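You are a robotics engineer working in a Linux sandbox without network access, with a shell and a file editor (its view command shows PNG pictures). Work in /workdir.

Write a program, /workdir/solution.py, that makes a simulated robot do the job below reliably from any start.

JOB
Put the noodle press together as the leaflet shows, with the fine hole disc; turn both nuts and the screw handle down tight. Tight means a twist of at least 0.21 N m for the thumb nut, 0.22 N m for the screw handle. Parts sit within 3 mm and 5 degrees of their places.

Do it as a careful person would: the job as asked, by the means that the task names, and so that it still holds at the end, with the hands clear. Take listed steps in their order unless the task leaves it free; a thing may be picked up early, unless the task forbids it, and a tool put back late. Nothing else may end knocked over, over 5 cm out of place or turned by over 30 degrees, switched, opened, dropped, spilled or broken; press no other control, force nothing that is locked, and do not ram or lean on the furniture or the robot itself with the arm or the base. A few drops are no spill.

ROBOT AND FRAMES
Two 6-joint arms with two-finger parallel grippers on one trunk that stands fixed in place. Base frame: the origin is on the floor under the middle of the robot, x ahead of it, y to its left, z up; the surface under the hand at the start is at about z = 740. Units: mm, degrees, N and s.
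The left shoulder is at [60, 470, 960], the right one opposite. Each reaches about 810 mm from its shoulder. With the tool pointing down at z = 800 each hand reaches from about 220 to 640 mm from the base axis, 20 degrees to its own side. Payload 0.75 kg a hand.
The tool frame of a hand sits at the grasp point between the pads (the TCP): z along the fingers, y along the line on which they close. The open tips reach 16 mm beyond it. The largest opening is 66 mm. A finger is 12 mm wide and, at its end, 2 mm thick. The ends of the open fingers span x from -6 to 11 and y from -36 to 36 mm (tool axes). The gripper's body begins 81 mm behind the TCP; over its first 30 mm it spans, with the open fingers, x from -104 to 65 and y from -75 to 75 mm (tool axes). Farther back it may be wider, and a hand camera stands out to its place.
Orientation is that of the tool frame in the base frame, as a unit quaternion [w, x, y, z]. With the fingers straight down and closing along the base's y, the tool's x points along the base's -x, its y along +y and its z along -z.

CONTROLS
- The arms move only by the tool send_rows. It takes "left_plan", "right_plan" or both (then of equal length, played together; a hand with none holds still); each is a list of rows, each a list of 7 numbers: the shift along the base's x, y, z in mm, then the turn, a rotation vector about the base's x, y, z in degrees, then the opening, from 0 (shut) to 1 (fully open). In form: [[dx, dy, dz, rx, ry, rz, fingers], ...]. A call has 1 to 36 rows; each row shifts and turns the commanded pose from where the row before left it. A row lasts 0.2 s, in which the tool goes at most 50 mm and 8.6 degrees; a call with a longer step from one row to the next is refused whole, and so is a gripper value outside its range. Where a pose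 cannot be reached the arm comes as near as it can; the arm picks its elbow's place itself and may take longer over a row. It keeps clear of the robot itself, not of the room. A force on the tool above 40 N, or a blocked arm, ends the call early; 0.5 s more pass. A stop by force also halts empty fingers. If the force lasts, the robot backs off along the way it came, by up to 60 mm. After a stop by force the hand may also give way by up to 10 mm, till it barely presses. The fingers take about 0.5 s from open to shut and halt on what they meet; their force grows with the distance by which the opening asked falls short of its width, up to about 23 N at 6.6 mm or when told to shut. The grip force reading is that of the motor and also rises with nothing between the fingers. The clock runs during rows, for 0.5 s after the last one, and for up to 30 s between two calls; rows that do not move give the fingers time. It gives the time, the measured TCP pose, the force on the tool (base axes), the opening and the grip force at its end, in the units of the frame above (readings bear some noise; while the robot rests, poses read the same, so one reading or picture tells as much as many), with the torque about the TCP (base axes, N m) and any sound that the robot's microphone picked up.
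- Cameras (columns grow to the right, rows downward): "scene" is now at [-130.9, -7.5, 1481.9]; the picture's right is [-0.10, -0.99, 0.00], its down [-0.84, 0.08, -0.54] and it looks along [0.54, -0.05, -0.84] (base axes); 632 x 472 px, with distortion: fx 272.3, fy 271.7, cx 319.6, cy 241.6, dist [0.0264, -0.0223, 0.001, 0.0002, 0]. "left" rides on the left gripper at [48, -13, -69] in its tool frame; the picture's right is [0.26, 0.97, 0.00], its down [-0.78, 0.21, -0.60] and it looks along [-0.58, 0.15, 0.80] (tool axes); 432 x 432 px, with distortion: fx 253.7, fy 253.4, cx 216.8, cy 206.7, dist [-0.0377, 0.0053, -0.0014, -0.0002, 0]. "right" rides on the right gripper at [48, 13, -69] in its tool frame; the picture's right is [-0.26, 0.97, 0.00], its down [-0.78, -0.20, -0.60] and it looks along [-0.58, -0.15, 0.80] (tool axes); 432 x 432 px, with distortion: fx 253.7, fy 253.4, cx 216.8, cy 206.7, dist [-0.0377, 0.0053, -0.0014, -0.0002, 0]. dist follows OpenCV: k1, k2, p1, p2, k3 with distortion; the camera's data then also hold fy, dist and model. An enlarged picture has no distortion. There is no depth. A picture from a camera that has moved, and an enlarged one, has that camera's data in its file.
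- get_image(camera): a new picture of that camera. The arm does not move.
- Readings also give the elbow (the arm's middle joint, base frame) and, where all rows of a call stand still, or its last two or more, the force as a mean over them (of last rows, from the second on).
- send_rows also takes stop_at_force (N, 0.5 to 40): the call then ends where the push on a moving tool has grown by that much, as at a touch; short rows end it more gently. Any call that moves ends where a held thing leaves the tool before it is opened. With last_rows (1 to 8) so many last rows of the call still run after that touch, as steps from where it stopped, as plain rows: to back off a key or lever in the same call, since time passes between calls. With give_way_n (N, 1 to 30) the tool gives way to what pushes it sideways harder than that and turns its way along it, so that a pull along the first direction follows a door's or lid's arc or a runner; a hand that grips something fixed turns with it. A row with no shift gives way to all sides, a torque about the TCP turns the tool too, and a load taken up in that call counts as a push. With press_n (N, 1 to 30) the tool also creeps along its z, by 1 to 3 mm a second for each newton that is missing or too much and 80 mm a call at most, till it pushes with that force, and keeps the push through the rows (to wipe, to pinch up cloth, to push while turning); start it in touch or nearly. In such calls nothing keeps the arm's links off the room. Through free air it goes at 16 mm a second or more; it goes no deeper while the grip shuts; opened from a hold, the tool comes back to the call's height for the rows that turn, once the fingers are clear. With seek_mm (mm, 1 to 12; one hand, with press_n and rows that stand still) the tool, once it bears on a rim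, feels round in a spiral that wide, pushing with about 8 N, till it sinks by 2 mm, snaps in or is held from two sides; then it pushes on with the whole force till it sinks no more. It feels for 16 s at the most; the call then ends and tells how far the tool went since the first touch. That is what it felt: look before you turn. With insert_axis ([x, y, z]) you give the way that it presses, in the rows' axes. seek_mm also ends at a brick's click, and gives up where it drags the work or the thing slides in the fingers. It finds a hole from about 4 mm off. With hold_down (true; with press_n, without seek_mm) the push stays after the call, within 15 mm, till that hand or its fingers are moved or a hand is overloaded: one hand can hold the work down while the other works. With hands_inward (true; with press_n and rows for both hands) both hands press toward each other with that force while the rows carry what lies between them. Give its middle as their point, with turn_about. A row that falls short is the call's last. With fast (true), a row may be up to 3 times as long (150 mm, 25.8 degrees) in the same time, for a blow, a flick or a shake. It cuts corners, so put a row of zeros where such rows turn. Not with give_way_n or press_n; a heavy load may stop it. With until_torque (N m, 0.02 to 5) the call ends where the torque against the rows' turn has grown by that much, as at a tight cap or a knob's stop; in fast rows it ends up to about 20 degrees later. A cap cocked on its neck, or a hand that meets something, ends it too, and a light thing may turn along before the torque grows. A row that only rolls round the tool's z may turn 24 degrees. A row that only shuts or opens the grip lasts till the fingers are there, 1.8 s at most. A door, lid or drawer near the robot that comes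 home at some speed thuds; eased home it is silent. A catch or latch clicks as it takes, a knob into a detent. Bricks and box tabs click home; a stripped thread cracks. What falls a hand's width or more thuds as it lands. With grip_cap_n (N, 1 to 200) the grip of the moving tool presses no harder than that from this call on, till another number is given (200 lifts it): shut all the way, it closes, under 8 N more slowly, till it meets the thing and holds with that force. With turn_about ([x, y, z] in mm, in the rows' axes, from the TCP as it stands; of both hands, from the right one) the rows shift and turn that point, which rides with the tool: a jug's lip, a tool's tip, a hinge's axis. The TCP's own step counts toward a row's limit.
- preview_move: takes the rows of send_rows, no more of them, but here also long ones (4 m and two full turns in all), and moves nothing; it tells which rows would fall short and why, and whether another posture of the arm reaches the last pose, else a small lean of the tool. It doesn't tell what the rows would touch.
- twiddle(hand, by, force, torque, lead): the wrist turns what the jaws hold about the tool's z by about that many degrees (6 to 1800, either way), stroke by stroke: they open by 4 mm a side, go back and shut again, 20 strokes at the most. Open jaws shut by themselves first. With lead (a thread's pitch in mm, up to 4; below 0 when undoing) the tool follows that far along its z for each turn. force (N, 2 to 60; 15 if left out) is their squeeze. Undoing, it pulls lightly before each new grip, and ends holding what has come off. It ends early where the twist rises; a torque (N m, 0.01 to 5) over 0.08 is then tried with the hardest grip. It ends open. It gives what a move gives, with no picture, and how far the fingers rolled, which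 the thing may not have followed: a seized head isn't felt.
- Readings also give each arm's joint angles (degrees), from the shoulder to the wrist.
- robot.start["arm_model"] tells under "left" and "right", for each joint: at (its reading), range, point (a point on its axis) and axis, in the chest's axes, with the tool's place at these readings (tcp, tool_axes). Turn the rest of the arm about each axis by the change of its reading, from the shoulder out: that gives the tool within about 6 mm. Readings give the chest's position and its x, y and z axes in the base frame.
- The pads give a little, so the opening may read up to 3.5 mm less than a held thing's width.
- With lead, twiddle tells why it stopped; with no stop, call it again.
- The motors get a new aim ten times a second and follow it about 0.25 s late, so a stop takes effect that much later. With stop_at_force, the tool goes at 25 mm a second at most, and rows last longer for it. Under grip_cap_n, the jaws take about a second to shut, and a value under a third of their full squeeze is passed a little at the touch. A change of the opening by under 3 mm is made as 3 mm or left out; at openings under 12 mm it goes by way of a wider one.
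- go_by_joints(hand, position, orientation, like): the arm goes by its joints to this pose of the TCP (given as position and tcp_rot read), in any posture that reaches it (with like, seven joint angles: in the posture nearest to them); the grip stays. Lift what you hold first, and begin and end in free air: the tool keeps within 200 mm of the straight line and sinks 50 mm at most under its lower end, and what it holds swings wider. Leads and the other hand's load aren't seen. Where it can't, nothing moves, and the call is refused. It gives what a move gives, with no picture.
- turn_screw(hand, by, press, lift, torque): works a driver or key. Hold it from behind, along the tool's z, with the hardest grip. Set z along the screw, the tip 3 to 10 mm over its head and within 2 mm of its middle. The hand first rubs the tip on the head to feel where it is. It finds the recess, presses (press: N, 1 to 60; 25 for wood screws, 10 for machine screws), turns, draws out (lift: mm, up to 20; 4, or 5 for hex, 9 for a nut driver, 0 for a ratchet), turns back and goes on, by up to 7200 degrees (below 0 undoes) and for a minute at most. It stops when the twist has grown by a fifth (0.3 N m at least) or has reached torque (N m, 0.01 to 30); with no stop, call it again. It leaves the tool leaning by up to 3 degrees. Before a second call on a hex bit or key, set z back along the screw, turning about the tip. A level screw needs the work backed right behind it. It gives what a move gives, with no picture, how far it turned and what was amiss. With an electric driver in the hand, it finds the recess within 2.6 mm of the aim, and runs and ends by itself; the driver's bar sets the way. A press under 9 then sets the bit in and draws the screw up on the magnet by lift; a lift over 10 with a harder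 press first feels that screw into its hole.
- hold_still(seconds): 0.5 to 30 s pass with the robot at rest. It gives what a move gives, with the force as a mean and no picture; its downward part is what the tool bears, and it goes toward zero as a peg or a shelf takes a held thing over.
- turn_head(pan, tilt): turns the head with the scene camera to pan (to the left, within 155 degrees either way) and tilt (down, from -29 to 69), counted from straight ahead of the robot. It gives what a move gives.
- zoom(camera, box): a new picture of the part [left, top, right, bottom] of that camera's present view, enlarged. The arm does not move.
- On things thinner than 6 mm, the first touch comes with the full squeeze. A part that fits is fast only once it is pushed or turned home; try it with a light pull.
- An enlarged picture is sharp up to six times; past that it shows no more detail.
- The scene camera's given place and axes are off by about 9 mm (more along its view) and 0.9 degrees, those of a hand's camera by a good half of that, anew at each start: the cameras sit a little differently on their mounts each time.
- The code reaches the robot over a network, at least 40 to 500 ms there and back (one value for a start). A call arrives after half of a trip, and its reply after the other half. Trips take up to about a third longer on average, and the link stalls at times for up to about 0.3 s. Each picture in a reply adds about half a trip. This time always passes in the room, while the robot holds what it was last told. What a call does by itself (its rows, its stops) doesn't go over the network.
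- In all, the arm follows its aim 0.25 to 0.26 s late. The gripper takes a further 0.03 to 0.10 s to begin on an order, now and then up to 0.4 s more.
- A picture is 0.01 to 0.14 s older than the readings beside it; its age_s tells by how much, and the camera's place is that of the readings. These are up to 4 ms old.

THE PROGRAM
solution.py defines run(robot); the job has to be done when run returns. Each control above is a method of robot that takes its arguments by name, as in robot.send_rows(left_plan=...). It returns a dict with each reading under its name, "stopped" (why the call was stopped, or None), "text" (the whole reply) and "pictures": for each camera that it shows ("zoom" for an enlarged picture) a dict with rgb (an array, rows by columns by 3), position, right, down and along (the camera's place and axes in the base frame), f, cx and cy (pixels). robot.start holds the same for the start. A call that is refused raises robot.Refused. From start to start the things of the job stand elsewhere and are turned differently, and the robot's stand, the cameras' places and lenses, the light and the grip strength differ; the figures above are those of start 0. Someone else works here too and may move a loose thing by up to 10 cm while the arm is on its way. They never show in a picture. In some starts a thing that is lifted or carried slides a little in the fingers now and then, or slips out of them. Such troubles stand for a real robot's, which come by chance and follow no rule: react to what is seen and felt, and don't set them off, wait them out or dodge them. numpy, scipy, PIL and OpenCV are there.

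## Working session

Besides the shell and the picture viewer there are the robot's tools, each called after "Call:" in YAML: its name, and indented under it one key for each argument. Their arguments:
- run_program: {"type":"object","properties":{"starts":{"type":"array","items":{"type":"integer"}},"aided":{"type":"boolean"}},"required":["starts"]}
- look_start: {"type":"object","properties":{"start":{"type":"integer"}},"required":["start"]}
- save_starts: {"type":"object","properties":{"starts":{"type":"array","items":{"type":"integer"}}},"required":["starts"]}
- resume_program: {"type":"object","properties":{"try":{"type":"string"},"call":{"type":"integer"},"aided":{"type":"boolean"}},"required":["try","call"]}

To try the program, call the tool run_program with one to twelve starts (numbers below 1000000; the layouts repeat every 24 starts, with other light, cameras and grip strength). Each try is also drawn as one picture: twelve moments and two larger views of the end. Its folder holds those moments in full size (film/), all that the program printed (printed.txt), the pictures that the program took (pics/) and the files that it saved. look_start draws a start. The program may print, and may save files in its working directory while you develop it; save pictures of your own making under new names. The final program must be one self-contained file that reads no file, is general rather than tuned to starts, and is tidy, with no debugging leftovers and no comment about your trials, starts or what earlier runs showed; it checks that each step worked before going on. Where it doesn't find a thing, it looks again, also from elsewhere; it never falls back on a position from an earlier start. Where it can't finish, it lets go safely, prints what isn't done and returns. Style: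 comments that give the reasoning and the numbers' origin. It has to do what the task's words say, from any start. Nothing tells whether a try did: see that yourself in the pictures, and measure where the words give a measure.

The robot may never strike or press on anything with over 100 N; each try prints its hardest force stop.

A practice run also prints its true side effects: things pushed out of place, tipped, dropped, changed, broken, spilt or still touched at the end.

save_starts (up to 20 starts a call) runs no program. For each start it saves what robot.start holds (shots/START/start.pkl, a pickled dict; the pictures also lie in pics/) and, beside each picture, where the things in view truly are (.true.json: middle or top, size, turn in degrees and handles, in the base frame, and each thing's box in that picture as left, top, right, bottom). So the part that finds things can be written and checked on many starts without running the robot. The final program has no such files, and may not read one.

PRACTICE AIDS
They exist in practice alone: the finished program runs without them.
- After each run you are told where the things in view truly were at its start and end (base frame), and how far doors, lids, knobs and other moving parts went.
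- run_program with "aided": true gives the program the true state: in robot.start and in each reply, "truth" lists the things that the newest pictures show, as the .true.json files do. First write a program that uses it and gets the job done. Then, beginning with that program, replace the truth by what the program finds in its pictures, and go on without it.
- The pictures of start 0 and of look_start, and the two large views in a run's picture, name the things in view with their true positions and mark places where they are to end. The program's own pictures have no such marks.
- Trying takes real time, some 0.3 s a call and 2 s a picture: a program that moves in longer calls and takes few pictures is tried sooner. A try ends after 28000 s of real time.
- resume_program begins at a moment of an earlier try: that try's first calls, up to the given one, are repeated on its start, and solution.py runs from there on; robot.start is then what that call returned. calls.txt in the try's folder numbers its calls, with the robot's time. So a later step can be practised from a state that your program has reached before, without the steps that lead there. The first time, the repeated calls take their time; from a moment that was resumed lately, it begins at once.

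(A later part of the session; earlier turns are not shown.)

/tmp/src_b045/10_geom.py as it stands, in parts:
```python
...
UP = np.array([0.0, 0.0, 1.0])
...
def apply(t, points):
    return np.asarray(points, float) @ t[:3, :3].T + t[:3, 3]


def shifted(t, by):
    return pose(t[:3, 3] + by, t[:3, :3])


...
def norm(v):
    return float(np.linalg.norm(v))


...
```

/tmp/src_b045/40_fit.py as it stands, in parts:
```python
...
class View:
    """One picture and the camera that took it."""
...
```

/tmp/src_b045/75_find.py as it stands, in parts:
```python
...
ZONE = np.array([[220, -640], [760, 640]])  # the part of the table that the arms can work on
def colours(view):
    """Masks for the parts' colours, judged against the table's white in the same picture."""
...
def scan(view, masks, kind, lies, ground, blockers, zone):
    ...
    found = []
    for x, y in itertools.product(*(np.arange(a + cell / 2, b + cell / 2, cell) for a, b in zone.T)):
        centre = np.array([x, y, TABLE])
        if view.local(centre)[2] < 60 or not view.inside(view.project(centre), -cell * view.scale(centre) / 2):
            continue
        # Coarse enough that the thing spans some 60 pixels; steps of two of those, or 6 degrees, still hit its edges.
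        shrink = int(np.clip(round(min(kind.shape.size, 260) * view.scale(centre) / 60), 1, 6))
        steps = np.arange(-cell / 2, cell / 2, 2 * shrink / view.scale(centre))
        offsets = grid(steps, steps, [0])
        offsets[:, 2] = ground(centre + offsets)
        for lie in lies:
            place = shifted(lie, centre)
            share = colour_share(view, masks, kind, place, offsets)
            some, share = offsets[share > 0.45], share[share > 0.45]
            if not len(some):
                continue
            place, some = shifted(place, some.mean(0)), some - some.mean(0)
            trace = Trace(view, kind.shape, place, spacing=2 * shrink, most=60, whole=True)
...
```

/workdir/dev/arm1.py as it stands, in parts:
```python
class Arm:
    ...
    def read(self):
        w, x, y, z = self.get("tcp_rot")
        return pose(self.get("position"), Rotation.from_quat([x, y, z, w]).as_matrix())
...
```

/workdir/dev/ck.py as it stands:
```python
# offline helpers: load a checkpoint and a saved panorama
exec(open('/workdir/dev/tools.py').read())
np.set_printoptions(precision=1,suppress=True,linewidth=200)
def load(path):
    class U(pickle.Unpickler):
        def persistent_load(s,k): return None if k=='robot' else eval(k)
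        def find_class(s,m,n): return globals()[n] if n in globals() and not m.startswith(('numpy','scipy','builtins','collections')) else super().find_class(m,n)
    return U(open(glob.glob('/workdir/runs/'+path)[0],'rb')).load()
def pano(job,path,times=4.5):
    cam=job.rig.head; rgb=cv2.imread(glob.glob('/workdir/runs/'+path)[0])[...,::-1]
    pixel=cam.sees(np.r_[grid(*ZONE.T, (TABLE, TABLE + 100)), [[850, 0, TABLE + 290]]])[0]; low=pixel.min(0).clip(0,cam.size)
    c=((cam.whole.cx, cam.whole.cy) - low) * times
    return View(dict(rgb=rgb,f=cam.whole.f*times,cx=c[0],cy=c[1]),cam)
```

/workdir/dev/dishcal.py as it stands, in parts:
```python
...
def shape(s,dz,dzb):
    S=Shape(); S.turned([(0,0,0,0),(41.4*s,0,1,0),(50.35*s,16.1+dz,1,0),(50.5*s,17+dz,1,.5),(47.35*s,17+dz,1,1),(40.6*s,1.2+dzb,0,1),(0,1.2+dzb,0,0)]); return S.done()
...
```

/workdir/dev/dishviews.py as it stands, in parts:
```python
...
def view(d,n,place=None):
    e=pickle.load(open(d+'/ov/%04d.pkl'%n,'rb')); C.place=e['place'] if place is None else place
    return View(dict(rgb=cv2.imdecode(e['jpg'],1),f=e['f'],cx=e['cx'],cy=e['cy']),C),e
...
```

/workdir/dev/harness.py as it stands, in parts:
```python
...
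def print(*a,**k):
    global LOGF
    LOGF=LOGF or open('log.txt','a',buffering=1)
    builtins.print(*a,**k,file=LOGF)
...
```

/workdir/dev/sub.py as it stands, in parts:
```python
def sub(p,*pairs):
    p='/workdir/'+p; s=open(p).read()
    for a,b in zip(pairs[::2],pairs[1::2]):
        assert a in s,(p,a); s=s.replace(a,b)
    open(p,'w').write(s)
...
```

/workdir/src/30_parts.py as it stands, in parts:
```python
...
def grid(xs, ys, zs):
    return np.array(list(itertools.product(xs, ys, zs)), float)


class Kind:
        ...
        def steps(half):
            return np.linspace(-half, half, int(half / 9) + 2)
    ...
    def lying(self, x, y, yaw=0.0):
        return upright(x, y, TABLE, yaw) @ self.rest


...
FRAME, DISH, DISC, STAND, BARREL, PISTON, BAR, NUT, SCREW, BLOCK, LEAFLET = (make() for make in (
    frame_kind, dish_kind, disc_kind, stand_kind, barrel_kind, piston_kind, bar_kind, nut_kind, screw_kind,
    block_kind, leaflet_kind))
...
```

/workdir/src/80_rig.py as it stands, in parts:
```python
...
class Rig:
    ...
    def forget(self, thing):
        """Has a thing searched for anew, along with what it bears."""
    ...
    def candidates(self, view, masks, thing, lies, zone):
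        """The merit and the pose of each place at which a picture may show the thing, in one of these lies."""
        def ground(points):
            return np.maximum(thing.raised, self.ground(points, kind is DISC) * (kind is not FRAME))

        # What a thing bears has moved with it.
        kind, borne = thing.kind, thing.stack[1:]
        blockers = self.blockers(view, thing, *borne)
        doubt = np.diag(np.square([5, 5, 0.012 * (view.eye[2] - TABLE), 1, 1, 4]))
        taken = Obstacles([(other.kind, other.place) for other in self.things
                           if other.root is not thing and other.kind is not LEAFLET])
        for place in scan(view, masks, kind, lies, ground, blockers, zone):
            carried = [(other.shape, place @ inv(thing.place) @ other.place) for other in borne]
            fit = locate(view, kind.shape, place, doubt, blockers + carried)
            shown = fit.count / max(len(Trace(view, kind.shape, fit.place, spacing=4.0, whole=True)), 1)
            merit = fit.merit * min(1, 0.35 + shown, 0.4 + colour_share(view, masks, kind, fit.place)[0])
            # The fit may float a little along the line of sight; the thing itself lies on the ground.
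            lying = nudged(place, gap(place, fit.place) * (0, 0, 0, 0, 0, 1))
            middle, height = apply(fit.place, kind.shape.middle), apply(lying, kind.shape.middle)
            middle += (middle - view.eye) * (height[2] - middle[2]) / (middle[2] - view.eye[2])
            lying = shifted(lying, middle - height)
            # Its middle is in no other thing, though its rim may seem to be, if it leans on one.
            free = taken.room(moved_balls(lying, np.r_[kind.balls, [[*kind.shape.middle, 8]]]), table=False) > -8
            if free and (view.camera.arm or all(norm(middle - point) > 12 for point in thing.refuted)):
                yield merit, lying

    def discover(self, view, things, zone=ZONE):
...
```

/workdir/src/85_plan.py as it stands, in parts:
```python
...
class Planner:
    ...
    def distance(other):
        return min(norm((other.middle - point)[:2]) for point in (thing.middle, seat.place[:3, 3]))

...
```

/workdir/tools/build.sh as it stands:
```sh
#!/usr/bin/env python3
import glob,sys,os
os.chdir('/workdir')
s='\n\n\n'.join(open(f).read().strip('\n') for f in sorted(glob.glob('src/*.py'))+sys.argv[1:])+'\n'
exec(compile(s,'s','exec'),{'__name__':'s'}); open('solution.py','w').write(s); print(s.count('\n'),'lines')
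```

View /tmp/a.png

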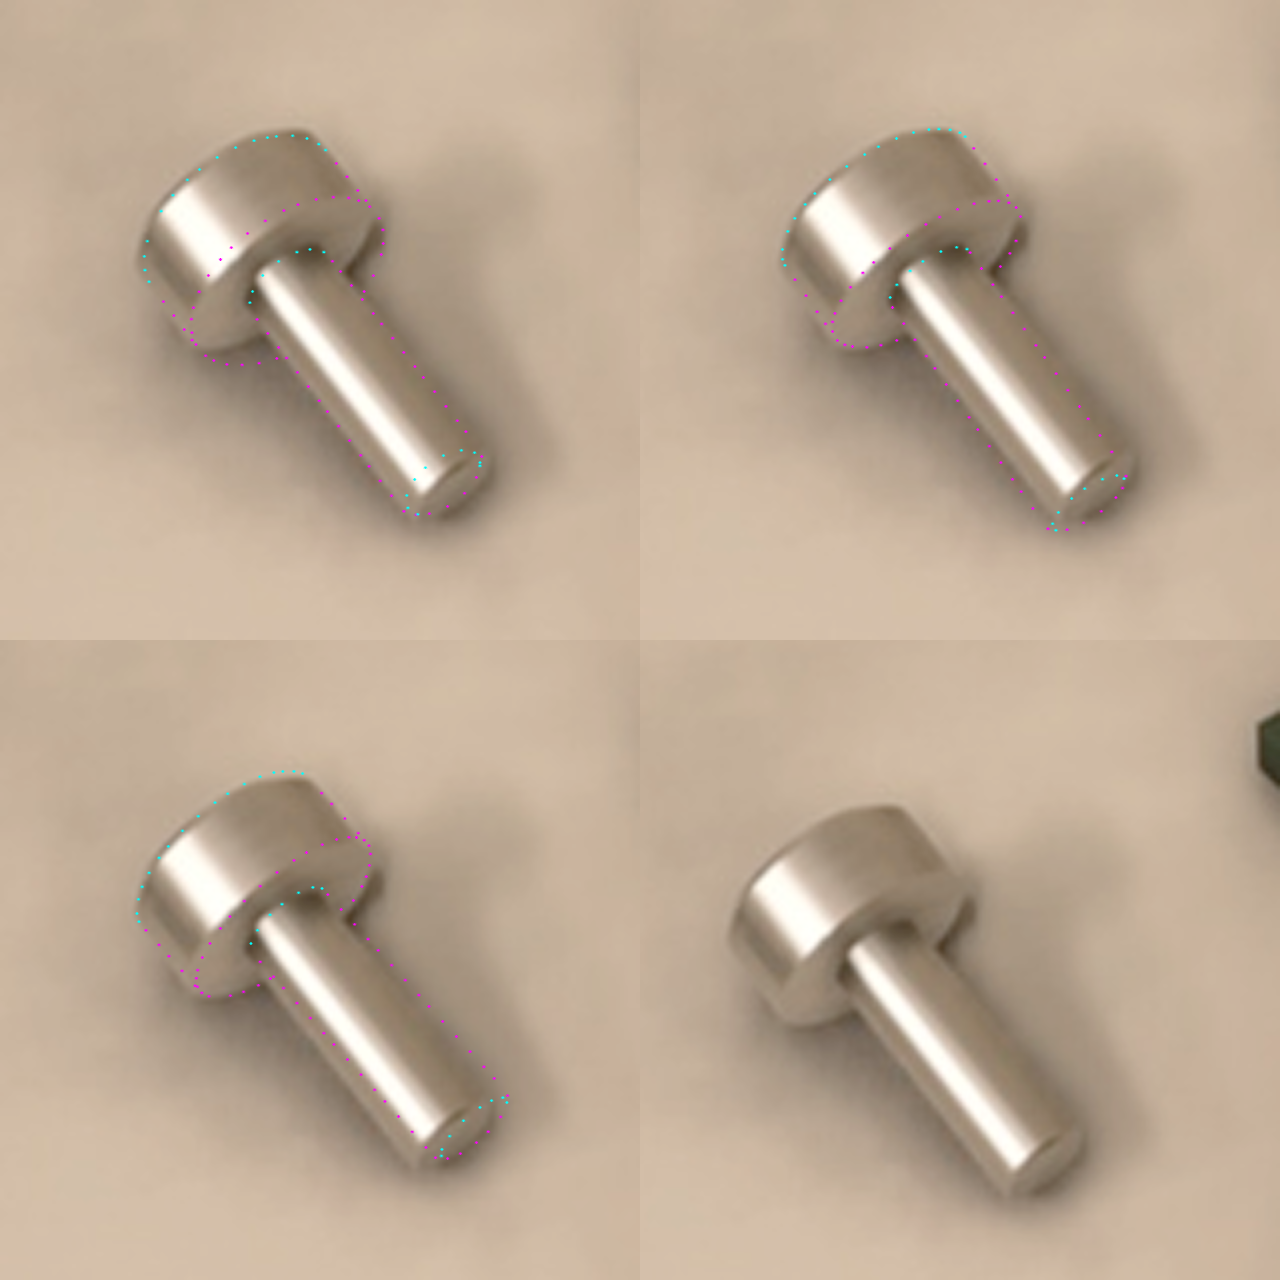

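```bash
cd /workdir; cat > /tmp/e.py <<'E'
exec(open('dev/sub.py').read())
sub('src/75_find.py','''        offsets = grid(steps, steps, [0])
        offsets[:, 2]''','''        offsets = grid(*(steps[middle + steps <= end] for middle, end in zip((x, y), zone[1])), [0])
        offsets[:, 2]''')
sub('src/80_rig.py','''            if free and (view.camera.arm or all(norm(middle - point) > 12 for point in thing.refuted)):
                yield merit, lying
''','''            if free and view.camera.arm:
                yield merit, lying
            elif free and all(norm(middle - point) > 12 for point in thing.refuted):
                # From afar, chance fits reach 0.5; and what has gone astray is seldom far from where it was.
                yield merit - thing.moved * np.interp(norm(middle - thing.middle), (150, 400), (0, 0.15)), lying
''')
E
python3 /tmp/e.py; grep -n "BACK OUT\|TROUBLE\|checkpoint\|LAY\|PICK\|let go" runs/046_start153/log.txt | head -60; cat dev/expL.py
```

```text
61:[56 t=70] PICK piston right from [ 317.4 -109.6  740. ] tilt 0 w 17.8 back False
82:== checkpoint 88 toppled t=114 cpu=36
85:[88 t=114] PICK piston left from [373.8  49.7 765. ] tilt 42 w 17.8 back False
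93:[103 t=169] LAY piston [315.9  70.  740. ]
96:[107 t=182]   let go piston None tilt 0.5 tool None
109:== checkpoint 127 toppled t=191 cpu=44
122:[142 t=191] PICK piston left from [320.   68.6 740. ] tilt 0 w 17.8 back False
143:== checkpoint 175 toppled t=251 cpu=81
146:[175 t=251] PICK piston left from [496.4 397.  765.1] tilt 4 w 41.8 back False
154:[188 t=309] LAY piston [532.4 446.8 766.4]
157:[192 t=316]   let go piston None tilt 103.8 tool None
170:== checkpoint 212 toppled t=325 cpu=86
173:[212 t=325] PICK piston left from [534.6 445.2 766.4] tilt 35 w 17.8 back False
181:[225 t=359] LAY piston [490.9 490.  740. ]
184:[230 t=375]   let go piston None tilt 0.6 tool None
197:== checkpoint 250 toppled t=385 cpu=91
210:[265 t=385] PICK barrel left from [604.4 233.3 740.1] tilt 10 w 50 back False
219:[281 t=434] TROUBLE the left hand cannot reach that far
221:[281 t=434]   BACK OUT
222:[282 t=439] TROUBLE there is no free way for the left hand
224:[282 t=439]   BACK OUT
225:[283 t=443] TROUBLE there is no free way for the left hand
227:[283 t=443]   BACK OUT
228:[284 t=448] TROUBLE there is no free way for the left hand
230:[284 t=448]   BACK OUT
231:[285 t=453] TROUBLE there is no free way for the left hand
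233:[285 t=453]   BACK OUT
234:[286 t=458] TROUBLE there is no free way for the left hand
236:[286 t=458]   BACK OUT
237:[287 t=462] TROUBLE there is no free way for the left hand
239:[287 t=462]   BACK OUT
240:[288 t=467] TROUBLE there is no free way for the left hand
242:[288 t=467]   BACK OUT
243:[289 t=472] TROUBLE there is no free way for the left hand
245:[289 t=472]   BACK OUT
246:[290 t=475] TROUBLE there is no free way for the left hand
248:[290 t=475]   BACK OUT
249:[291 t=480] TROUBLE there is no free way for the left hand
251:[291 t=480]   BACK OUT
252:[292 t=484] TROUBLE there is no free way for the left hand
254:[292 t=484]   BACK OUT
265:== checkpoint 309 toppled t=496 cpu=104
def topple(job,t,k):
    rig=job.rig; r=np.random.default_rng(int(abs(rig.last['left_position'][0]*1000))+k)
    _,A,g=min(Planner(rig,t).options(rig.arms),key=rating)
    pick(rig,A,t,g)
    P=Planner(rig,t); opts=[]
    for spot in grid(np.arange(rig.near+110,560,40),np.arange(-440,441,40),[TABLE]):
        if P.obstacles.room(np.array([[*spot+10*UP,0]]),table=False,enough=200)>45:
            for yaw in range(0,360,30):
                s=Seat(None,upright(*spot,yaw)@t.kind.tipped(58)); c=P.strain(A,A.hold,s)
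                if c<4: opts.append((r.random(),s))
    c,s=min(opts,key=rating); print('topple at',s.place[:3,3],yaw_of(s.place))
    way=s.way(inv(t.local)); rig.travel(A,A.reach(way[0])); A.glide(shifted(way[-1],5*UP),8)
    A.load=None; A.grip(WIDEST); A.glide(shifted(A.place,50*way_out(A.place,True)),8); rig.forget(t); rig.park(A)
def run(robot):
    job=Job(spy(robot)); rig=job.rig
    try:
        job.wake()
        for k,t in enumerate((job.piston,job.piston,job.barrel,job.piston)):
            for _ in range(2):
                try: job.recover(True); job.survey(); topple(job,t,k); break
                except Trouble as e: say('topple failed',e)
            seat=Seat(job.frame, pose((0, 0, LEDGE + 3)), 12, 50) if t is job.barrel else Seat(job.barrel,pose(),60,25)
            for j in range(5):
                try:
                    job.recover(False); job.survey(); checkpoint(job,'toppled')
                    if t not in rig.things: say('MISSING'); job.sweep(t)
                    say(T(),t.name,'toppled',t.toppled,t.middle,t.place[:3,2],[(x['centre'],x.get('tilt')) for x in SPY.now if t.name in x['name']])
                    if t.parent is None and not t.toppled: break
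                    P=Planner(rig,t); taken=lambda place: min(map(rating, P.options(rig.arms, place)), default=None)
                    m=None if k==1 and j==0 else P.aside(rig.arms,taken)
                    if not m:
                        lying = shifted(t.place, (TABLE - t.outline[:, 2].min()) * UP)
                        m=Planner(rig,t,None,FROM_SIDE[t.kind]).aside(rig.arms,taken,lying)
                    if not m: say('NO MOVE'); break
                    say('   ',m.arm.hand,'cost %.1f'%m.cost,'hold',m.grip.hold[:3,3],'rel tilt %.0f'%(180-tilt_of(m.grip.hold)),'take tilt %.0f'%(180-tilt_of(m.thing.place@m.grip.hold)),'to',m.seat.place[:3,3],'tilt %.0f'%tilt_of(m.seat.place))
                    job.shift(m)
                except Trouble as e: say('failed',e)
        job.leave()
    except Exception:
        say(traceback.format_exc()); checkpoint(job,'CRASH')
    finally: _end(job)
```

```bash
cd /workdir; sed -n 205,232p runs/046_start153/log.txt; python3 - <<'E'
import json
for l in open('/workdir/runs/046_start153/readings.txt'):
    r=json.loads(l)
    if 276<=r[0]<=294: print(r[:7],r[8:])
E
```

```text
    [265] scene sees piston  ok sc 0.76 n 164 sur 0.0 d [-0.1 -0.1  0.3  0.  -0.   0. ] err [-1.  -5.6 -5.5] tilt 0.1/0
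    [265] scene sees disc    ok sc 0.86 n 70 sur 0.0 d [ 0.2  0.1 -0.4  0.  -0.   0. ] err [  -2.6 -106.5    0.5] tilt 0.1/0
    [265] scene sees disc    ok sc 0.87 n 71 sur 0.0 d [ 0.3  0.2 -0.5  0.   0.   0. ] err [-2.2 -6.5  0.5] tilt 0.1/0
    [265] scene sees first nut ok sc 0.77 n 51 sur 0.0 d [ 0.1 -0.  -0.2  0.   0.  -0.1] err [-2.8 -6.8  1.9] tilt 0.0/0
    [265] scene sees second nut ok sc 0.73 n 44 sur 0.0 d [ 0.  -0.  -0.1  0.   0.  -0. ] err [-2.9 -7.   1.9] tilt 0.0/0
[265 t=385] PICK barrel left from [604.4 233.3 740.1] tilt 10 w 50 back False
    [268] left sees barrel  ok sc 0.81 n 306 sur 1.5 d [ 0.2  0.4  1.2  0.  -0.4 -0.7] err [-2.7 -6.6  0.1] tilt 0.1/0
    [270] left sees barrel  ok sc 0.73 n 291 sur 0.6 d [-0.1  0.2 -0.4 -0.  -0.1  0.1] err [-2.9 -6.5  0.1] tilt 0.2/0
    settle left in 2: [-0.3 -0.   1.  -0.  -0.   0.2]
    [273] left sees barrel  ok sc 0.69 n 284 sur 0.1 d [ 0.2  0.1 -0.1  0.  -0.  -0. ] err [-2.7 -6.4  0.1] tilt 0.2/0
[276 t=420]   grasped left 50.1 32.7
    [278] left sees barrel  ok sc 0.70 n 268 sur 0.4 d [-0.  -0.9 -0.7 -0.2 -0.1 -0. ] err [-2.9 -6.1 -0.2] tilt 0.6/0
[278 t=422]   picked 50.1 33.1 in hand [ 0.2 -0.   1.1  0.2 -0.   0.1]
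topple at [389.6 400.  760.7] 90.0
[281 t=434] TROUBLE the left hand cannot reach that far
topple failed the left hand cannot reach that far
[281 t=434]   BACK OUT
[282 t=439] TROUBLE there is no free way for the left hand
topple failed there is no free way for the left hand
[282 t=439]   BACK OUT
[283 t=443] TROUBLE there is no free way for the left hand
failed there is no free way for the left hand
[283 t=443]   BACK OUT
[284 t=448] TROUBLE there is no free way for the left hand
failed there is no free way for the left hand
[284 t=448]   BACK OUT
[285 t=453] TROUBLE there is no free way for the left hand
failed there is no free way for the left hand
[276, 419.8, 'left', 4, [605.9, 234.5, 790.6], [23.9, 53.6, 0.0, 56.5, -2.1, 59.6, -10.8], [-10.6, 3.6, 3.3]] [50.1, 32.7, None]
[277, 422.3, 'left', 8, [605.0, 234.1, 811.2], [23.9, 51.9, 0.0, 55.6, -1.8, 62.4, -10.9], [-0.6, 0.2, -7.6]] [50.1, 33.1, None]
[279, 431.0, 'left', 36, [437.6, 408.9, 831.0], [11.7, 54.0, 0.0, 63.9, -5.2, 115.9, 66.3], [-1.9, -0.5, 0.4]] [50.1, 32.9, None]
[280, 432.9, 'left', 6, [437.7, 405.6, 792.8], [11.6, 57.8, 0.0, 63.6, -4.0, 111.4, 66.5], [-8.8, 1.3, 1.5]] [50.1, 32.7, None]
[281, 434.3, 'left', 2, [437.9, 405.6, 792.5], [11.6, 57.9, 0.0, 63.5, -4.0, 111.4, 66.5], [-6.4, 1.7, 2.4]] [65.9, 0.0, None]
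[282, 438.6, 'left', 16, [392.1, 329.1, 801.1], [21.1, 52.5, 0.0, 72.8, 3.6, 107.3, 74.7], [10.9, -3.9, -5.3]] [65.9, 0.0, None]
[283, 443.3, 'left', 16, [346.5, 251.8, 808.9], [31.1, 50.1, 0.0, 75.8, 11.7, 105.3, 82.8], [9.6, -4.7, -4.4]] [65.9, 0.0, None]
[284, 448.3, 'left', 17, [392.0, 328.5, 820.5], [21.2, 49.9, 0.0, 73.4, 3.6, 108.9, 74.8], [-10.2, 3.2, 2.1]] [65.9, 0.1, None]
[285, 452.9, 'left', 16, [345.8, 252.1, 827.7], [31.1, 47.8, 0.0, 76.2, 11.8, 107.1, 83.3], [7.3, -5.3, -3.0]] [65.9, 0.1, None]
[286, 457.6, 'left', 17, [391.6, 328.2, 838.8], [21.2, 47.8, 0.0, 73.6, 3.8, 110.8, 75.1], [-11.1, 3.7, 2.6]] [65.9, 0.0, None]
[287, 462.2, 'left', 16, [345.1, 250.8, 845.7], [31.2, 45.7, 0.0, 76.4, 12.2, 109.0, 84.1], [8.9, -6.2, -2.8]] [65.9, 0.0, None]
[288, 467.1, 'left', 17, [391.2, 327.2, 856.4], [21.4, 46.2, 0.0, 73.3, 3.9, 113.2, 75.7], [-11.0, 4.6, 1.9]] [65.9, 0.0, None]
[289, 471.8, 'left', 16, [344.3, 249.9, 863.7], [31.4, 43.8, 0.0, 76.1, 12.2, 111.1, 84.7], [8.3, -4.1, -3.6]] [65.9, 0.0, None]
[290, 475.0, 'left', 9, [322.7, 210.4, 869.0], [36.4, 43.5, 0.0, 75.1, 16.5, 110.6, 89.4], [0.0, 1.2, -3.8]] [65.9, 0.0, None]
[291, 479.6, 'left', 17, [245.1, 167.8, 875.6], [46.1, 37.4, 0.0, 85.2, 23.2, 103.8, 96.0], [7.3, -6.7, -2.1]] [65.9, 0.0, None]
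[292, 484.3, 'left', 17, [200.0, 89.2, 882.4], [55.8, 41.8, 0.0, 74.9, 30.6, 104.2, 106.4], [-5.5, 8.9, 1.4]] [65.9, 0.0, None]
[293, 488.9, 'left', 17, [154.2, 10.6, 889.0], [64.1, 50.2, 0.0, 57.1, 37.2, 106.8, 118.8], [-6.6, 12.5, -0.1]] [65.9, 0.0, None]
[294, 496.2, 'left', 31, [279.9, 469.4, 1110.6], [0.4, -25.5, 0.0, 105.2, -0.2, 100.2, 0.7], [6.1, -0.3, 4.3]] [65.9, 0.1, None]
```

```bash
cd /workdir; python3 /tmp/t2.py >/dev/null 2>&1; cat > /tmp/t3.py <<'E'
exec(open('/workdir/dev/ck.py').read())
job=load('046_start149/ck_108.pkl'); rig=job.rig; t=job.piston
e=pickle.load(open('/workdir/runs/046_start149/ov/0108.pkl','rb'))
view=View(dict(rgb=cv2.imdecode(e['jpg'],1),f=e['f'],cx=e['cx'],cy=e['cy']),rig.head)
rig.forget(t); rig.ghosts=[]; t.local=shifted(PISTON.lying(440,40),0*UP)
masks=colours(view)
for lies in (PISTON.lies,PISTON.fallen):
    t0=time.time()
    for m,p in rig.candidates(view,masks,t,lies,ZONE): print('%.2f'%m,apply(p,PISTON.shape.middle),p[:3,2])
    print(time.time()-t0)
E
python3 /tmp/t3.py
tools/build.sh dev/harness.py dev/log.py; python3 tools/names.py | tail
```

```text
-0.02 [706.4 313.6 771.5] [0. 0. 1.]
0.12 [538.2 168.1 771.5] [0. 0. 1.]
0.19 [702.8  65.7 771.5] [0. 0. 1.]
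0.12 [454.3 160.3 771.5] [0. 0. 1.]
0.05 [755.7  43.9 771.5] [0. 0. 1.]
0.20 [765.2 435.8 771.5] [0. 0. 1.]
0.26 [348.9 -87.3 771.5] [0. 0. 1.]
1.049804449081421
0.30 [738.8 461.2 758.1] [ 0.3 -0.9 -0.2]
0.27 [716.4  57.3 760.9] [0. 1. 0.]
0.36 [469.3  77.7 758.1] [-0.8 -0.6 -0.2]
0.19 [ 322.9 -254.5  760.9] [0.5 0.9 0. ]
0.28 [741.4  58.  760.9] [0.1 1.  0. ]
0.12 [700.  352.4 760.9] [-0.2 -1.   0. ]
0.18 [721.7  33.1 760.9] [ 0. -1.  0.]
0.24 [701.8 221.6 758.1] [ 0.   1.  -0.2]
18.946143865585327
3116 lines
unused local view in look
unused local loose in hauls
unused local lane in hauls
unused local move in layout_after
unused local there in pinch
unused local pads in look_at_load
unused local blockers in look_at_load
unused local height in set_down
undefined NAMES in observe
undefined JOB in run
```

Call:
run_program:
  starts: [147,148,144,151,169,170,173,176,177,179]
  aided: true

```text
start 147: the program ran to its end; ended at 1672 s after 994 calls; force stops 0; side effects: none; picture: runs/047_start147/film.png
truly, at the start (base frame, mm): press frame middle [455.0, 49.0, 850.0], turned 86.0 degrees; catch dish middle [471.0, 416.0, 748.0], turned 177.0 degrees; fine hole disc middle [349.0, 285.0, 753.0], turned -104.0 degrees; press barrel middle [457.0, 273.0, 770.0], turned -92.0 degrees; press piston middle [628.0, -211.0, 777.0], turned -84.0 degrees; cross bar middle [446.0, -194.0, 751.0], turned -78.0 degrees; thumb nut middle [323.0, -136.0, 748.0], turned 81.0 degrees; thumb nut middle [327.0, -39.0, 748.0], turned -52.0 degrees; screw handle middle [339.0, -240.0, 752.0], turned 17.0 degrees; star disc middle [350.0, 190.0, 753.0], turned -90.0 degrees; noodle press leaflet middle [672.0, 79.0, 873.0], turned -82.0 degrees
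truly, at the end (base frame, mm): press frame middle [449.0, 228.0, 850.0], turned 90.0 degrees; catch dish middle [451.0, 227.0, 762.0], turned -17.0 degrees; fine hole disc middle [449.0, 228.0, 816.0], turned -137.0 degrees; press barrel middle [449.0, 227.0, 848.0], turned -159.0 degrees; press piston middle [448.0, 226.0, 855.0], turned -14.0 degrees; cross bar middle [448.0, 227.0, 941.0], turned -90.0 degrees; thumb nut middle [449.0, 303.0, 952.0], turned 111.0 degrees; thumb nut middle [449.0, 153.0, 952.0], turned -12.0 degrees; screw handle middle [448.0, 227.0, 945.0], turned -103.0 degrees
lay barrel; haul left 190; pull; pull; dish@3.0; dish@2.2; dish@1.7; [dish]; [disc]; [barrel]; lay piston; [piston]; lay bar; [bar]; 0.31; [first nut]; lay second nut; 0.31; [second nut]; lay screw; 0.35; [screw]; dish@1.7; [dish]
[994 t=1672] END cpu 497 rss 301 pending []

start 148: the program ran to its end; ended at 1253 s after 844 calls; force stops 0; side effects: none; picture: runs/047_start148/film.png
truly, at the start (base frame, mm): press frame middle [477.0, -5.0, 850.0], turned -112.0 degrees; catch dish middle [453.0, 224.0, 748.0], turned -71.0 degrees; fine hole disc middle [294.0, 147.0, 753.0], turned -89.0 degrees; press barrel middle [353.0, -212.0, 770.0], turned -157.0 degrees; press piston middle [308.0, -38.0, 777.0], turned 84.0 degrees; cross bar middle [457.0, -530.0, 751.0], turned -163.0 degrees; thumb nut middle [431.0, -238.0, 748.0], turned 84.0 degrees; thumb nut middle [488.0, -189.0, 748.0], turned 164.0 degrees; screw handle middle [373.0, -331.0, 752.0], turned -75.0 degrees; star disc middle [300.0, 40.0, 753.0], turned -90.0 degrees
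truly, at the end (base frame, mm): press frame middle [323.0, -97.0, 850.0], turned -153.0 degrees; catch dish middle [324.0, -96.0, 762.0], turned -40.0 degrees; fine hole disc middle [323.0, -96.0, 816.0], turned 126.0 degrees; press barrel middle [324.0, -97.0, 848.0], turned 157.0 degrees; press piston middle [324.0, -98.0, 855.0], turned 80.0 degrees; cross bar middle [323.0, -97.0, 941.0], turned -152.0 degrees; thumb nut middle [390.0, -62.0, 952.0], turned 142.0 degrees; thumb nut middle [257.0, -131.0, 952.0], turned 121.0 degrees; screw handle middle [323.0, -97.0, 945.0], turned -36.0 degrees
lay piston; haul right 210; pull; pull; dish@2.1; dish@0.7; [dish]; [disc]; [barrel]; [piston]; [bar]; 0.32; [first nut]; 0.25; 0.34; [second nut]; 0.32; [screw]; dish@0.6; [dish]
[844 t=1253] END cpu 195 rss 295 pending []

start 144: the program ran to its end; ended at 1591 s after 957 calls; force stops 0; side effects: none; picture: runs/047_start144/film.png
truly, at the start (base frame, mm): press frame middle [466.0, -44.0, 850.0], turned -123.0 degrees; catch dish middle [427.0, 390.0, 748.0], turned -143.0 degrees; fine hole disc middle [300.0, 240.0, 753.0], turned -90.0 degrees; press barrel middle [298.0, 62.0, 770.0], turned 52.0 degrees; press piston middle [324.0, -210.0, 777.0], turned 111.0 degrees; cross bar middle [456.0, -425.0, 751.0], turned -172.0 degrees; thumb nut middle [421.0, -228.0, 748.0], turned 3.0 degrees; thumb nut middle [317.0, -88.0, 748.0], turned -164.0 degrees; screw handle middle [289.0, -315.0, 752.0], turned 161.0 degrees; star disc middle [300.0, 140.0, 753.0], turned -90.0 degrees; noodle press leaflet middle [743.0, -51.0, 873.0], turned -91.0 degrees
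truly, at the end (base frame, mm): press frame middle [327.0, -86.0, 850.0], turned -172.0 degrees; catch dish middle [327.0, -87.0, 762.0], turned 34.0 degrees; fine hole disc middle [327.0, -87.0, 816.0], turned 52.0 degrees; press barrel middle [328.0, -87.0, 848.0], turned -37.0 degrees; press piston middle [327.0, -87.0, 855.0], turned 106.0 degrees; cross bar middle [326.0, -87.0, 941.0], turned -172.0 degrees; thumb nut middle [401.0, -76.0, 952.0], turned 101.0 degrees; thumb nut middle [253.0, -96.0, 952.0], turned -142.0 degrees; screw handle middle [326.0, -87.0, 945.0], turned 141.0 degrees
lay first nut; haul right 190; pull; pull; pull; lay piston; !166 a thing slipped out of the fingers; lay piston; lay dish; dish@3.4; dish@0.8; [dish]; [disc]; [barrel]; [piston]; [bar]; 0.29; [first nut]; 0.32; [second nut]; 0.32; [screw]; dish@1.1; [dish]
[957 t=1591] END cpu 360 rss 305 pending []

start 151: the program ran to its end; ended at 1463 s after 798 calls; force stops 0; side effects: none; picture: runs/047_start151/film.png
truly, at the start (base frame, mm): press frame middle [366.0, -89.0, 850.0], turned -173.0 degrees; catch dish middle [463.0, 290.0, 748.0], turned 50.0 degrees; fine hole disc middle [300.0, 240.0, 753.0], turned -90.0 degrees; press barrel middle [402.0, 42.0, 770.0], turned 158.0 degrees; press piston middle [296.0, -452.0, 777.0], turned 172.0 degrees; cross bar middle [437.0, -454.0, 751.0], turned -44.0 degrees; thumb nut middle [566.0, -155.0, 748.0], turned 167.0 degrees; thumb nut middle [368.0, -301.0, 748.0], turned -25.0 degrees; screw handle middle [511.0, -291.0, 752.0], turned 34.0 degrees; star disc middle [300.0, 140.0, 753.0], turned -90.0 degrees; noodle press leaflet middle [723.0, -64.0, 873.0], turned -92.0 degrees
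truly, at the end (base frame, mm): press frame middle [366.0, -90.0, 850.0], turned -173.0 degrees; catch dish middle [367.0, -89.0, 762.0], turned 128.0 degrees; fine hole disc middle [366.0, -91.0, 816.0], turned 49.0 degrees; press barrel middle [367.0, -91.0, 848.0], turned 74.0 degrees; press piston middle [366.0, -92.0, 855.0], turned -139.0 degrees; cross bar middle [365.0, -91.0, 941.0], turned 7.0 degrees; thumb nut middle [292.0, -99.0, 952.0], turned 97.0 degrees; thumb nut middle [441.0, -81.0, 952.0], turned -9.0 degrees; screw handle middle [365.0, -91.0, 945.0], turned -85.0 degrees
lay dish; dish@2.9; dish@1.3; [dish]; [disc]; [barrel]; [piston]; [bar]; 0.39; [first nut]; 0.36; [second nut]; 0.34; [screw]; dish@1.4; [dish]
[798 t=1463] END cpu 146 rss 316 pending []

start 169: the program ran to its end; ended at 2070 s after 1108 calls; force stops 0; side effects: none; picture: runs/047_start169/film.png
truly, at the start (base frame, mm): press frame middle [390.0, 58.0, 850.0], turned 7.0 degrees; catch dish middle [620.0, 393.0, 748.0], turned -11.0 degrees; fine hole disc middle [354.0, 294.0, 753.0], turned -82.0 degrees; press barrel middle [558.0, 169.0, 770.0], turned -99.0 degrees; press piston middle [359.0, -69.0, 777.0], turned 86.0 degrees; cross bar middle [398.0, -306.0, 751.0], turned 117.0 degrees; thumb nut middle [553.0, -223.0, 748.0], turned -153.0 degrees; thumb nut middle [489.0, -177.0, 748.0], turned 157.0 degrees; screw handle middle [536.0, -85.0, 752.0], turned -69.0 degrees; star disc middle [350.0, 190.0, 753.0], turned -90.0 degrees
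truly, at the end (base frame, mm): press frame middle [339.0, 83.0, 850.0], turned -13.0 degrees; catch dish middle [340.0, 82.0, 762.0], turned -81.0 degrees; fine hole disc middle [340.0, 82.0, 816.0], turned -112.0 degrees; press barrel middle [340.0, 83.0, 848.0], turned -55.0 degrees; press piston middle [341.0, 83.0, 855.0], turned -7.0 degrees; cross bar middle [340.0, 83.0, 941.0], turned -13.0 degrees; thumb nut middle [412.0, 65.0, 952.0], turned 95.0 degrees; thumb nut middle [266.0, 100.0, 952.0], turned 131.0 degrees; screw handle middle [340.0, 83.0, 945.0], turned 113.0 degrees
haul left 80; pull; dish@2.8; dish@1.6; [dish]; [disc]; [barrel]; !288 a thing slipped out of the fingers; lay piston; lay piston; !385 the piston is not where it was; [piston]; [bar]; lay first nut; 0.37; [first nut]; lay second nut; !714 a thing slipped out of the fingers; 0.36; [second nut]; lay screw; 0.35; [screw]; dish@1.6; [dish]
[1108 t=2070] END cpu 634 rss 301 pending []

start 170: the program ran to its end; ended at 1664 s after 946 calls; force stops 0; side effects: none; picture: runs/047_start170/film.png
truly, at the start (base frame, mm): press frame middle [492.0, 72.0, 850.0], turned -56.0 degrees; catch dish middle [597.0, 384.0, 748.0], turned 99.0 degrees; fine hole disc middle [403.0, 335.0, 753.0], turned -95.0 degrees; press barrel middle [661.0, 207.0, 770.0], turned -179.0 degrees; press piston middle [445.0, -98.0, 777.0], turned 94.0 degrees; cross bar middle [619.0, -207.0, 751.0], turned -112.0 degrees; thumb nut middle [521.0, -314.0, 748.0], turned -154.0 degrees; thumb nut middle [649.0, 52.0, 748.0], turned -13.0 degrees; screw handle middle [335.0, -87.0, 752.0], turned 21.0 degrees; star disc middle [400.0, 240.0, 753.0], turned -90.0 degrees
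truly, at the end (base frame, mm): press frame middle [369.0, -130.0, 850.0], turned -137.0 degrees; catch dish middle [370.0, -131.0, 762.0], turned 106.0 degrees; fine hole disc middle [369.0, -130.0, 816.0], turned 77.0 degrees; press barrel middle [370.0, -131.0, 848.0], turned 153.0 degrees; press piston middle [371.0, -132.0, 855.0], turned 117.0 degrees; cross bar middle [369.0, -132.0, 941.0], turned -138.0 degrees; thumb nut middle [346.0, -155.0, 952.0], turned 40.0 degrees; thumb nut middle [424.0, -80.0, 952.0], turned 51.0 degrees; screw handle middle [430.0, -526.0, 752.0], turned -99.0 degrees; star disc middle [400.0, 240.0, 753.0], turned -90.0 degrees
lay piston; lay screw; haul right 320; pull; pull; pull; dish@1.3; [dish]; [disc]; [barrel]; [piston]; [bar]; lay first nut; 0.32; [first nut]; !633 the fingers missed the second nut on its thread; sweep; !715 the second nut is not to be found; !736 the second nut is not where it was; !757 the second nut is not where it was; !777 the second nut is not where it was; !799 the second nut is not where it was; !820 the second nut is not where it was; !840 the second nut is not where it was; !861 the second nut is not where it was; sweep; !903 the second nut is not where it was; !924 the second nut is not where it was; !945 the second nut is not where it was; !945 the second nut is not where it was
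[946 t=1664] END cpu 1365 rss 305 pending ['second nut', 'screw']

start 173: the program ran to its end; ended at 1899 s after 959 calls; force stops 0; side effects: none; picture: runs/047_start173/film.png
truly, at the start (base frame, mm): press frame middle [504.0, 248.0, 850.0], turned 4.0 degrees; catch dish middle [501.0, 454.0, 748.0], turned -2.0 degrees; fine hole disc middle [352.0, 489.0, 753.0], turned -84.0 degrees; press barrel middle [357.0, 291.0, 770.0], turned -90.0 degrees; press piston middle [466.0, 119.0, 777.0], turned 162.0 degrees; cross bar middle [567.0, -83.0, 751.0], turned -53.0 degrees; thumb nut middle [309.0, 210.0, 748.0], turned 83.0 degrees; thumb nut middle [357.0, -85.0, 748.0], turned 50.0 degrees; screw handle middle [339.0, -240.0, 752.0], turned -30.0 degrees; star disc middle [350.0, 390.0, 753.0], turned -90.0 degrees; noodle press leaflet middle [795.0, 247.0, 873.0], turned -93.0 degrees
truly, at the end (base frame, mm): press frame middle [514.0, 289.0, 850.0], turned 30.0 degrees; catch dish middle [514.0, 290.0, 762.0], turned 12.0 degrees; fine hole disc middle [514.0, 290.0, 816.0], turned -110.0 degrees; press barrel middle [514.0, 289.0, 848.0], turned -23.0 degrees; cross bar middle [514.0, 288.0, 941.0], turned 30.0 degrees; thumb nut middle [449.0, 252.0, 952.0], turned 78.0 degrees; thumb nut middle [579.0, 327.0, 952.0], turned -105.0 degrees; screw handle middle [514.0, 288.0, 945.0], turned -134.0 degrees; star disc middle [350.0, 390.0, 753.0], turned -90.0 degrees
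haul left 80; pull; dish@0.5; [dish]; [disc]; !211 the barrel is not where it was; [barrel]; !287 a thing slipped out of the fingers; [piston]; !369 a thing slipped out of the fingers; lay bar; [bar]; 0.42; [first nut]; lay second nut; 0.32; [second nut]; lay screw; 0.36; [screw]; dish@0.5; [dish]
[959 t=1899] END cpu 212 rss 283 pending []

start 176: the program ran to its end; ended at 1624 s after 915 calls; force stops 0; side effects: none; picture: runs/047_start176/film.png
truly, at the start (base frame, mm): press frame middle [469.0, 40.0, 850.0], turned -112.0 degrees; catch dish middle [478.0, 424.0, 748.0], turned -123.0 degrees; fine hole disc middle [305.0, 291.0, 753.0], turned -91.0 degrees; press barrel middle [455.0, 256.0, 770.0], turned 177.0 degrees; press piston middle [524.0, -154.0, 777.0], turned -167.0 degrees; cross bar middle [528.0, -400.0, 751.0], turned -153.0 degrees; thumb nut middle [346.0, -171.0, 748.0], turned 15.0 degrees; thumb nut middle [371.0, -362.0, 748.0], turned -34.0 degrees; screw handle middle [464.0, -249.0, 752.0], turned -1.0 degrees; star disc middle [300.0, 190.0, 753.0], turned -90.0 degrees; noodle press leaflet middle [729.0, -12.0, 873.0], turned -98.0 degrees
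truly, at the end (base frame, mm): press frame middle [356.0, -120.0, 850.0], turned -121.0 degrees; catch dish middle [356.0, -118.0, 762.0], turned -56.0 degrees; fine hole disc middle [356.0, -119.0, 816.0], turned 102.0 degrees; press barrel middle [355.0, -119.0, 848.0], turned -69.0 degrees; press piston middle [354.0, -120.0, 855.0], turned -171.0 degrees; cross bar middle [355.0, -120.0, 941.0], turned -120.0 degrees; thumb nut middle [317.0, -184.0, 952.0], turned -50.0 degrees; thumb nut middle [394.0, -55.0, 952.0], turned -105.0 degrees; screw handle middle [355.0, -120.0, 945.0], turned -32.0 degrees
lay first nut; haul right 210; pull; pull; pull; lay dish; dish@1.5; [dish]; [disc]; [barrel]; [piston]; [bar]; 0.30; [first nut]; 0.25; 0.30; [second nut]; 0.31; [screw]; dish@1.5; [dish]
[915 t=1624] END cpu 229 rss 275 pending []

start 177: the program ran to its end; ended at 2014 s after 978 calls; force stops 0; side effects: none; picture: runs/047_start177/film.png
truly, at the start (base frame, mm): press frame middle [514.0, 57.0, 850.0], turned -57.0 degrees; catch dish middle [483.0, 297.0, 748.0], turned 82.0 degrees; fine hole disc middle [350.0, 290.0, 753.0], turned -90.0 degrees; press barrel middle [607.0, 240.0, 770.0], turned -119.0 degrees; press piston middle [319.0, -102.0, 777.0], turned -174.0 degrees; cross bar middle [534.0, -236.0, 751.0], turned -99.0 degrees; thumb nut middle [421.0, -231.0, 748.0], turned 79.0 degrees; thumb nut middle [623.0, -307.0, 748.0], turned 156.0 degrees; screw handle middle [426.0, -121.0, 752.0], turned -174.0 degrees; star disc middle [350.0, 190.0, 753.0], turned -90.0 degrees
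truly, at the end (base frame, mm): press frame middle [470.0, 245.0, 850.0], turned -82.0 degrees; catch dish middle [471.0, 245.0, 762.0], turned 166.0 degrees; fine hole disc middle [470.0, 244.0, 816.0], turned -100.0 degrees; press barrel middle [469.0, 245.0, 848.0], turned -140.0 degrees; press piston middle [468.0, 245.0, 855.0], turned -163.0 degrees; cross bar middle [469.0, 245.0, 941.0], turned -82.0 degrees; thumb nut middle [480.0, 171.0, 952.0], turned -39.0 degrees; thumb nut middle [459.0, 319.0, 952.0], turned -140.0 degrees; screw handle middle [469.0, 245.0, 945.0], turned 179.0 degrees
lay dish; haul left 210; pull; pull; dish@1.1; [dish]; [disc]; [barrel]; [piston]; lay bar; [bar]; lay first nut; 0.40; [first nut]; lay second nut; 0.38; [second nut]; 0.35; [screw]; dish@1.0; [dish]
[978 t=2014] END cpu 280 rss 264 pending []

start 179: the program ran to its end; ended at 1407 s after 722 calls; force stops 0; side effects: none; picture: runs/047_start179/film.png
truly, at the start (base frame, mm): press frame middle [465.0, 244.0, 850.0], turned -151.0 degrees; catch dish middle [545.0, 419.0, 748.0], turned 81.0 degrees; fine hole disc middle [300.0, 440.0, 753.0], turned -90.0 degrees; press barrel middle [377.0, 68.0, 770.0], turned 92.0 degrees; press piston middle [346.0, -277.0, 777.0], turned -156.0 degrees; cross bar middle [474.0, -224.0, 751.0], turned 124.0 degrees; thumb nut middle [503.0, -14.0, 748.0], turned 78.0 degrees; thumb nut middle [470.0, 89.0, 748.0], turned -151.0 degrees; screw handle middle [398.0, -42.0, 752.0], turned -59.0 degrees; star disc middle [300.0, 340.0, 753.0], turned -90.0 degrees; noodle press leaflet middle [740.0, 183.0, 873.0], turned -85.0 degrees
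truly, at the end (base frame, mm): press frame middle [465.0, 244.0, 850.0], turned -151.0 degrees; catch dish middle [455.0, 340.0, 758.0], turned 74.0 degrees; fine hole disc middle [300.0, 440.0, 753.0], turned -90.0 degrees; press barrel middle [377.0, 68.0, 770.0], turned 92.0 degrees; press piston middle [346.0, -277.0, 777.0], turned -156.0 degrees; cross bar middle [474.0, -224.0, 751.0], turned 124.0 degrees; thumb nut middle [503.0, -14.0, 748.0], turned 78.0 degrees; thumb nut middle [470.0, 89.0, 748.0], turned -151.0 degrees; screw handle middle [398.0, -42.0, 752.0], turned -59.0 degrees; star disc middle [300.0, 340.0, 753.0], turned -90.0 degrees
!88 a thing slipped out of the fingers; sweep; !122 the dish is not where it was; sweep; !191 the dish is not to be found; sweep; !223 the dish is not where it was; sweep; !256 the dish is not where it was; sweep; !329 the dish is not to be found; sweep; !401 the dish is not to be found; sweep; !473 the dish is not to be found; sweep; !545 the dish is not to be found; sweep; !617 the dish is not to be found; sweep; !689 the dish is not to be found; sweep; !721 the dish is not where it was; !721 the dish is not where it was
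[722 t=1407] END cpu 348 rss 317 pending ['dish', 'disc', 'barrel', 'piston', 'bar', 'first nut', 'second nut', 'screw']
```

```bash
cd /workdir; cp -r src /tmp/src_b047; awk '/\[5[89][0-9] |\[6[0-4][0-9] /{f=1} /\[660\]/{f=0} f' runs/047_start170/log.txt | grep -v "scene sees" | cut -c1-190 | head -120
```

```text
[580 t=970] ADVANCED first nut True [0.1 0.1 0.1]
== checkpoint 596 second nut t=976 cpu=1065
[596 t=976] PICK second nut right from [ 520.8 -312.9  740. ] tilt 0 w 29.7 back False
    [599] right sees second nut ok sc 0.78 n 162 sur 0.6 d [ 0.5  0.2 -0.2  0.   0.1 -5. ] err [0.1 1.1 1.9] tilt 0.1/0
    [601] right sees second nut ok sc 0.78 n 159 sur 0.2 d [ 0.3  0.  -0.5  0.   0.1  1.1] err [0.3 1.1 1.8] tilt 0.2/0
    settle right in 4: [-0.5 -0.  -0.9  0.   0.1  0.1]
    [606] right sees second nut ok sc 0.75 n 159 sur 0.2 d [ 0.2 -0.1 -0.3 -0.  -0.   0.3] err [0.4 1.  1.8] tilt 0.2/0
[609 t=1003]   grasped right 28.8 33.4
    [611] right sees second nut ok sc 0.67 n 147 sur 0.4 d [-0.6 -0.4  0.3 -0.3 -0.3  0. ] err [0.7 0.4 2.2] tilt 0.4/0
[611 t=1005]   picked 28.8 32.9 in hand [ 0.4 -0.2 -0.8  0.4 -0.2  0.1]
[611 t=1005] BRING second nut
    [613] right sees second nut ok sc 0.70 n 143 sur 0.1 d [-0.   0.2 -0.1  0.2  0.2 -0. ] err [-0.2  0.2  1.8] tilt 0.7/1
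    [614] right sees bar     ok sc 0.81 n 235 sur 1.2 d [ 1.7  2.2 -2.3 -0.4  0.3 -0.1] err [1.4 1.7 6. ] tilt 0.2/0
    [614] right sees frame   ok sc 0.81 n 235 sur 1.2 d [  2.4   0.6 187.7  -0.5   0.3  -0.1] err [ 0.9  1.8 -0.1] tilt 0.2/0
    [616] right sees bar     ok sc 0.81 n 259 sur 1.0 d [ 0.1  0.4 -0.3 -0.1 -0.  -0.2] err [1.4 1.7 6. ] tilt 0.3/0
    [616] right sees frame   ok sc 0.81 n 259 sur 1.0 d [  1.   -1.  189.7  -0.1   0.   -0.1] err [ 0.9  1.8 -0.1] tilt 0.3/0
    settle right in 3: [ 0.5 -0.4  0.1 -0.1  0.1  0.1]
    [620] right sees bar     ok sc 0.77 n 278 sur 1.2 d [ 0.3  0.4 -0.2 -0.1  0.  -0.1] err [1.5 1.8 6. ] tilt 0.3/0
    [620] right sees frame   ok sc 0.77 n 278 sur 1.2 d [  1.2  -0.7 189.8  -0.1   0.   -0.2] err [ 0.9  1.8 -0.1] tilt 0.3/0
    [620] right sees second nut ok sc 0.69 n 155 sur 0.1 d [ 0.   0.1  0.   0.3  0.1 -0. ] err [-0.9 -0.7  2.9] tilt 0.4/1
[620 t=1021]   lined [-0.3  0.2 -0.1  0.4 -0.  -0. ]
    push short [-0.9 -1.5 -5. ] [2.5, 3.4, 15.4]
    push short [-1.2 -2.2 -8. ] [2.2, 4.2, 13.8]
[622 t=1025]   let go second nut [ 72.3  -1.3 215. ] tilt 1.4 tool [ 72.4  -1.1 235.7]
[624 t=1028]   inserted
    [627] right sees bar     ok sc 0.76 n 121 sur 1.3 d [-0.2 -2.2  0.9  0.5 -0.1  0.1] err [1.2 1.2 6. ] tilt 0.2/0
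    [627] right sees frame   ok sc 0.76 n 121 sur 1.3 d [  0.6  -3.2 190.9   0.4  -0.   -0. ] err [ 0.7  1.5 -0.1] tilt 0.3/0
    [627] right sees second nut NO sc 0.25 n 156 sur 3.4 d [ 2.8 -0.9 -0.1  0.8  1.5  0.1] err [-29.9 -22.9  13. ] tilt 1.4/180
    [628] right sees bar     ok sc 0.77 n 178 sur 1.1 d [-0.6 -0.2 -0.   0.  -0.3 -0.1] err [0.9 1.  6. ] tilt 0.1/0
    [628] right sees frame   ok sc 0.77 n 178 sur 1.1 d [  0.6  -1.8 190.   -0.2  -0.4   0. ] err [ 0.3  1.3 -0.1] tilt 0.2/0
    [629] right sees bar     ok sc 0.73 n 116 sur 0.1 d [-0.  0.  0. -0. -0. -0.] err [0.8 1.  6. ] tilt 0.1/0
    [629] right sees frame   ok sc 0.73 n 116 sur 0.1 d [  0.9  -1.4 190.   -0.2  -0.2  -0. ] err [ 0.3  1.3 -0.1] tilt 0.2/0
    [629] right sees second nut NO sc 0.26 n 156 sur 2.1 d [ 2.7 -0.9 -1.2  2.4  2.6  0.5] err [-30.4 -23.1  12.9] tilt 1.5/180
    [630] right sees bar     ok sc 0.76 n 178 sur 0.2 d [-0.  -0.1 -0.   0.  -0.  -0.1] err [0.8 1.1 6. ] tilt 0.1/0
    [630] right sees frame   ok sc 0.76 n 178 sur 0.2 d [  0.9  -1.4 190.   -0.2  -0.2  -0. ] err [ 0.3  1.4 -0.1] tilt 0.2/0
    settle right in 1: [-0.7 -0.6  0.1 -0.1 -0.   0.2]
[633 t=1039]   FORGET second nut [ 315.6 -177.8  955. ]
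[633 t=1039] TROUBLE the fingers missed the second nut on its thread
Trying again, as the fingers missed the second nut on its thread.
== checkpoint 651 second nut t=1051 cpu=1079
    [654] right sees bar     ok sc 0.70 n 135 sur 0.5 d [-0.4  0.4 -0.1 -0.1 -0.1  0.1] err [1.  1.1 6. ] tilt 0.1/0
    [654] right sees frame   ok sc 0.70 n 135 sur 0.5 d [  0.4  -1.1 189.9  -0.2  -0.2   0. ] err [ 0.5  0.4 -0.1] tilt 0.1/0
    [654] right sees second nut NO sc 0.42 n 37 sur 1.5 d [-2.5 -1.8 -2.5  0.5 -1.3 -0. ] err [-31.4 -25.5   8.9] tilt 0.2/180
[654 t=1067]   SWEEP second nut
```

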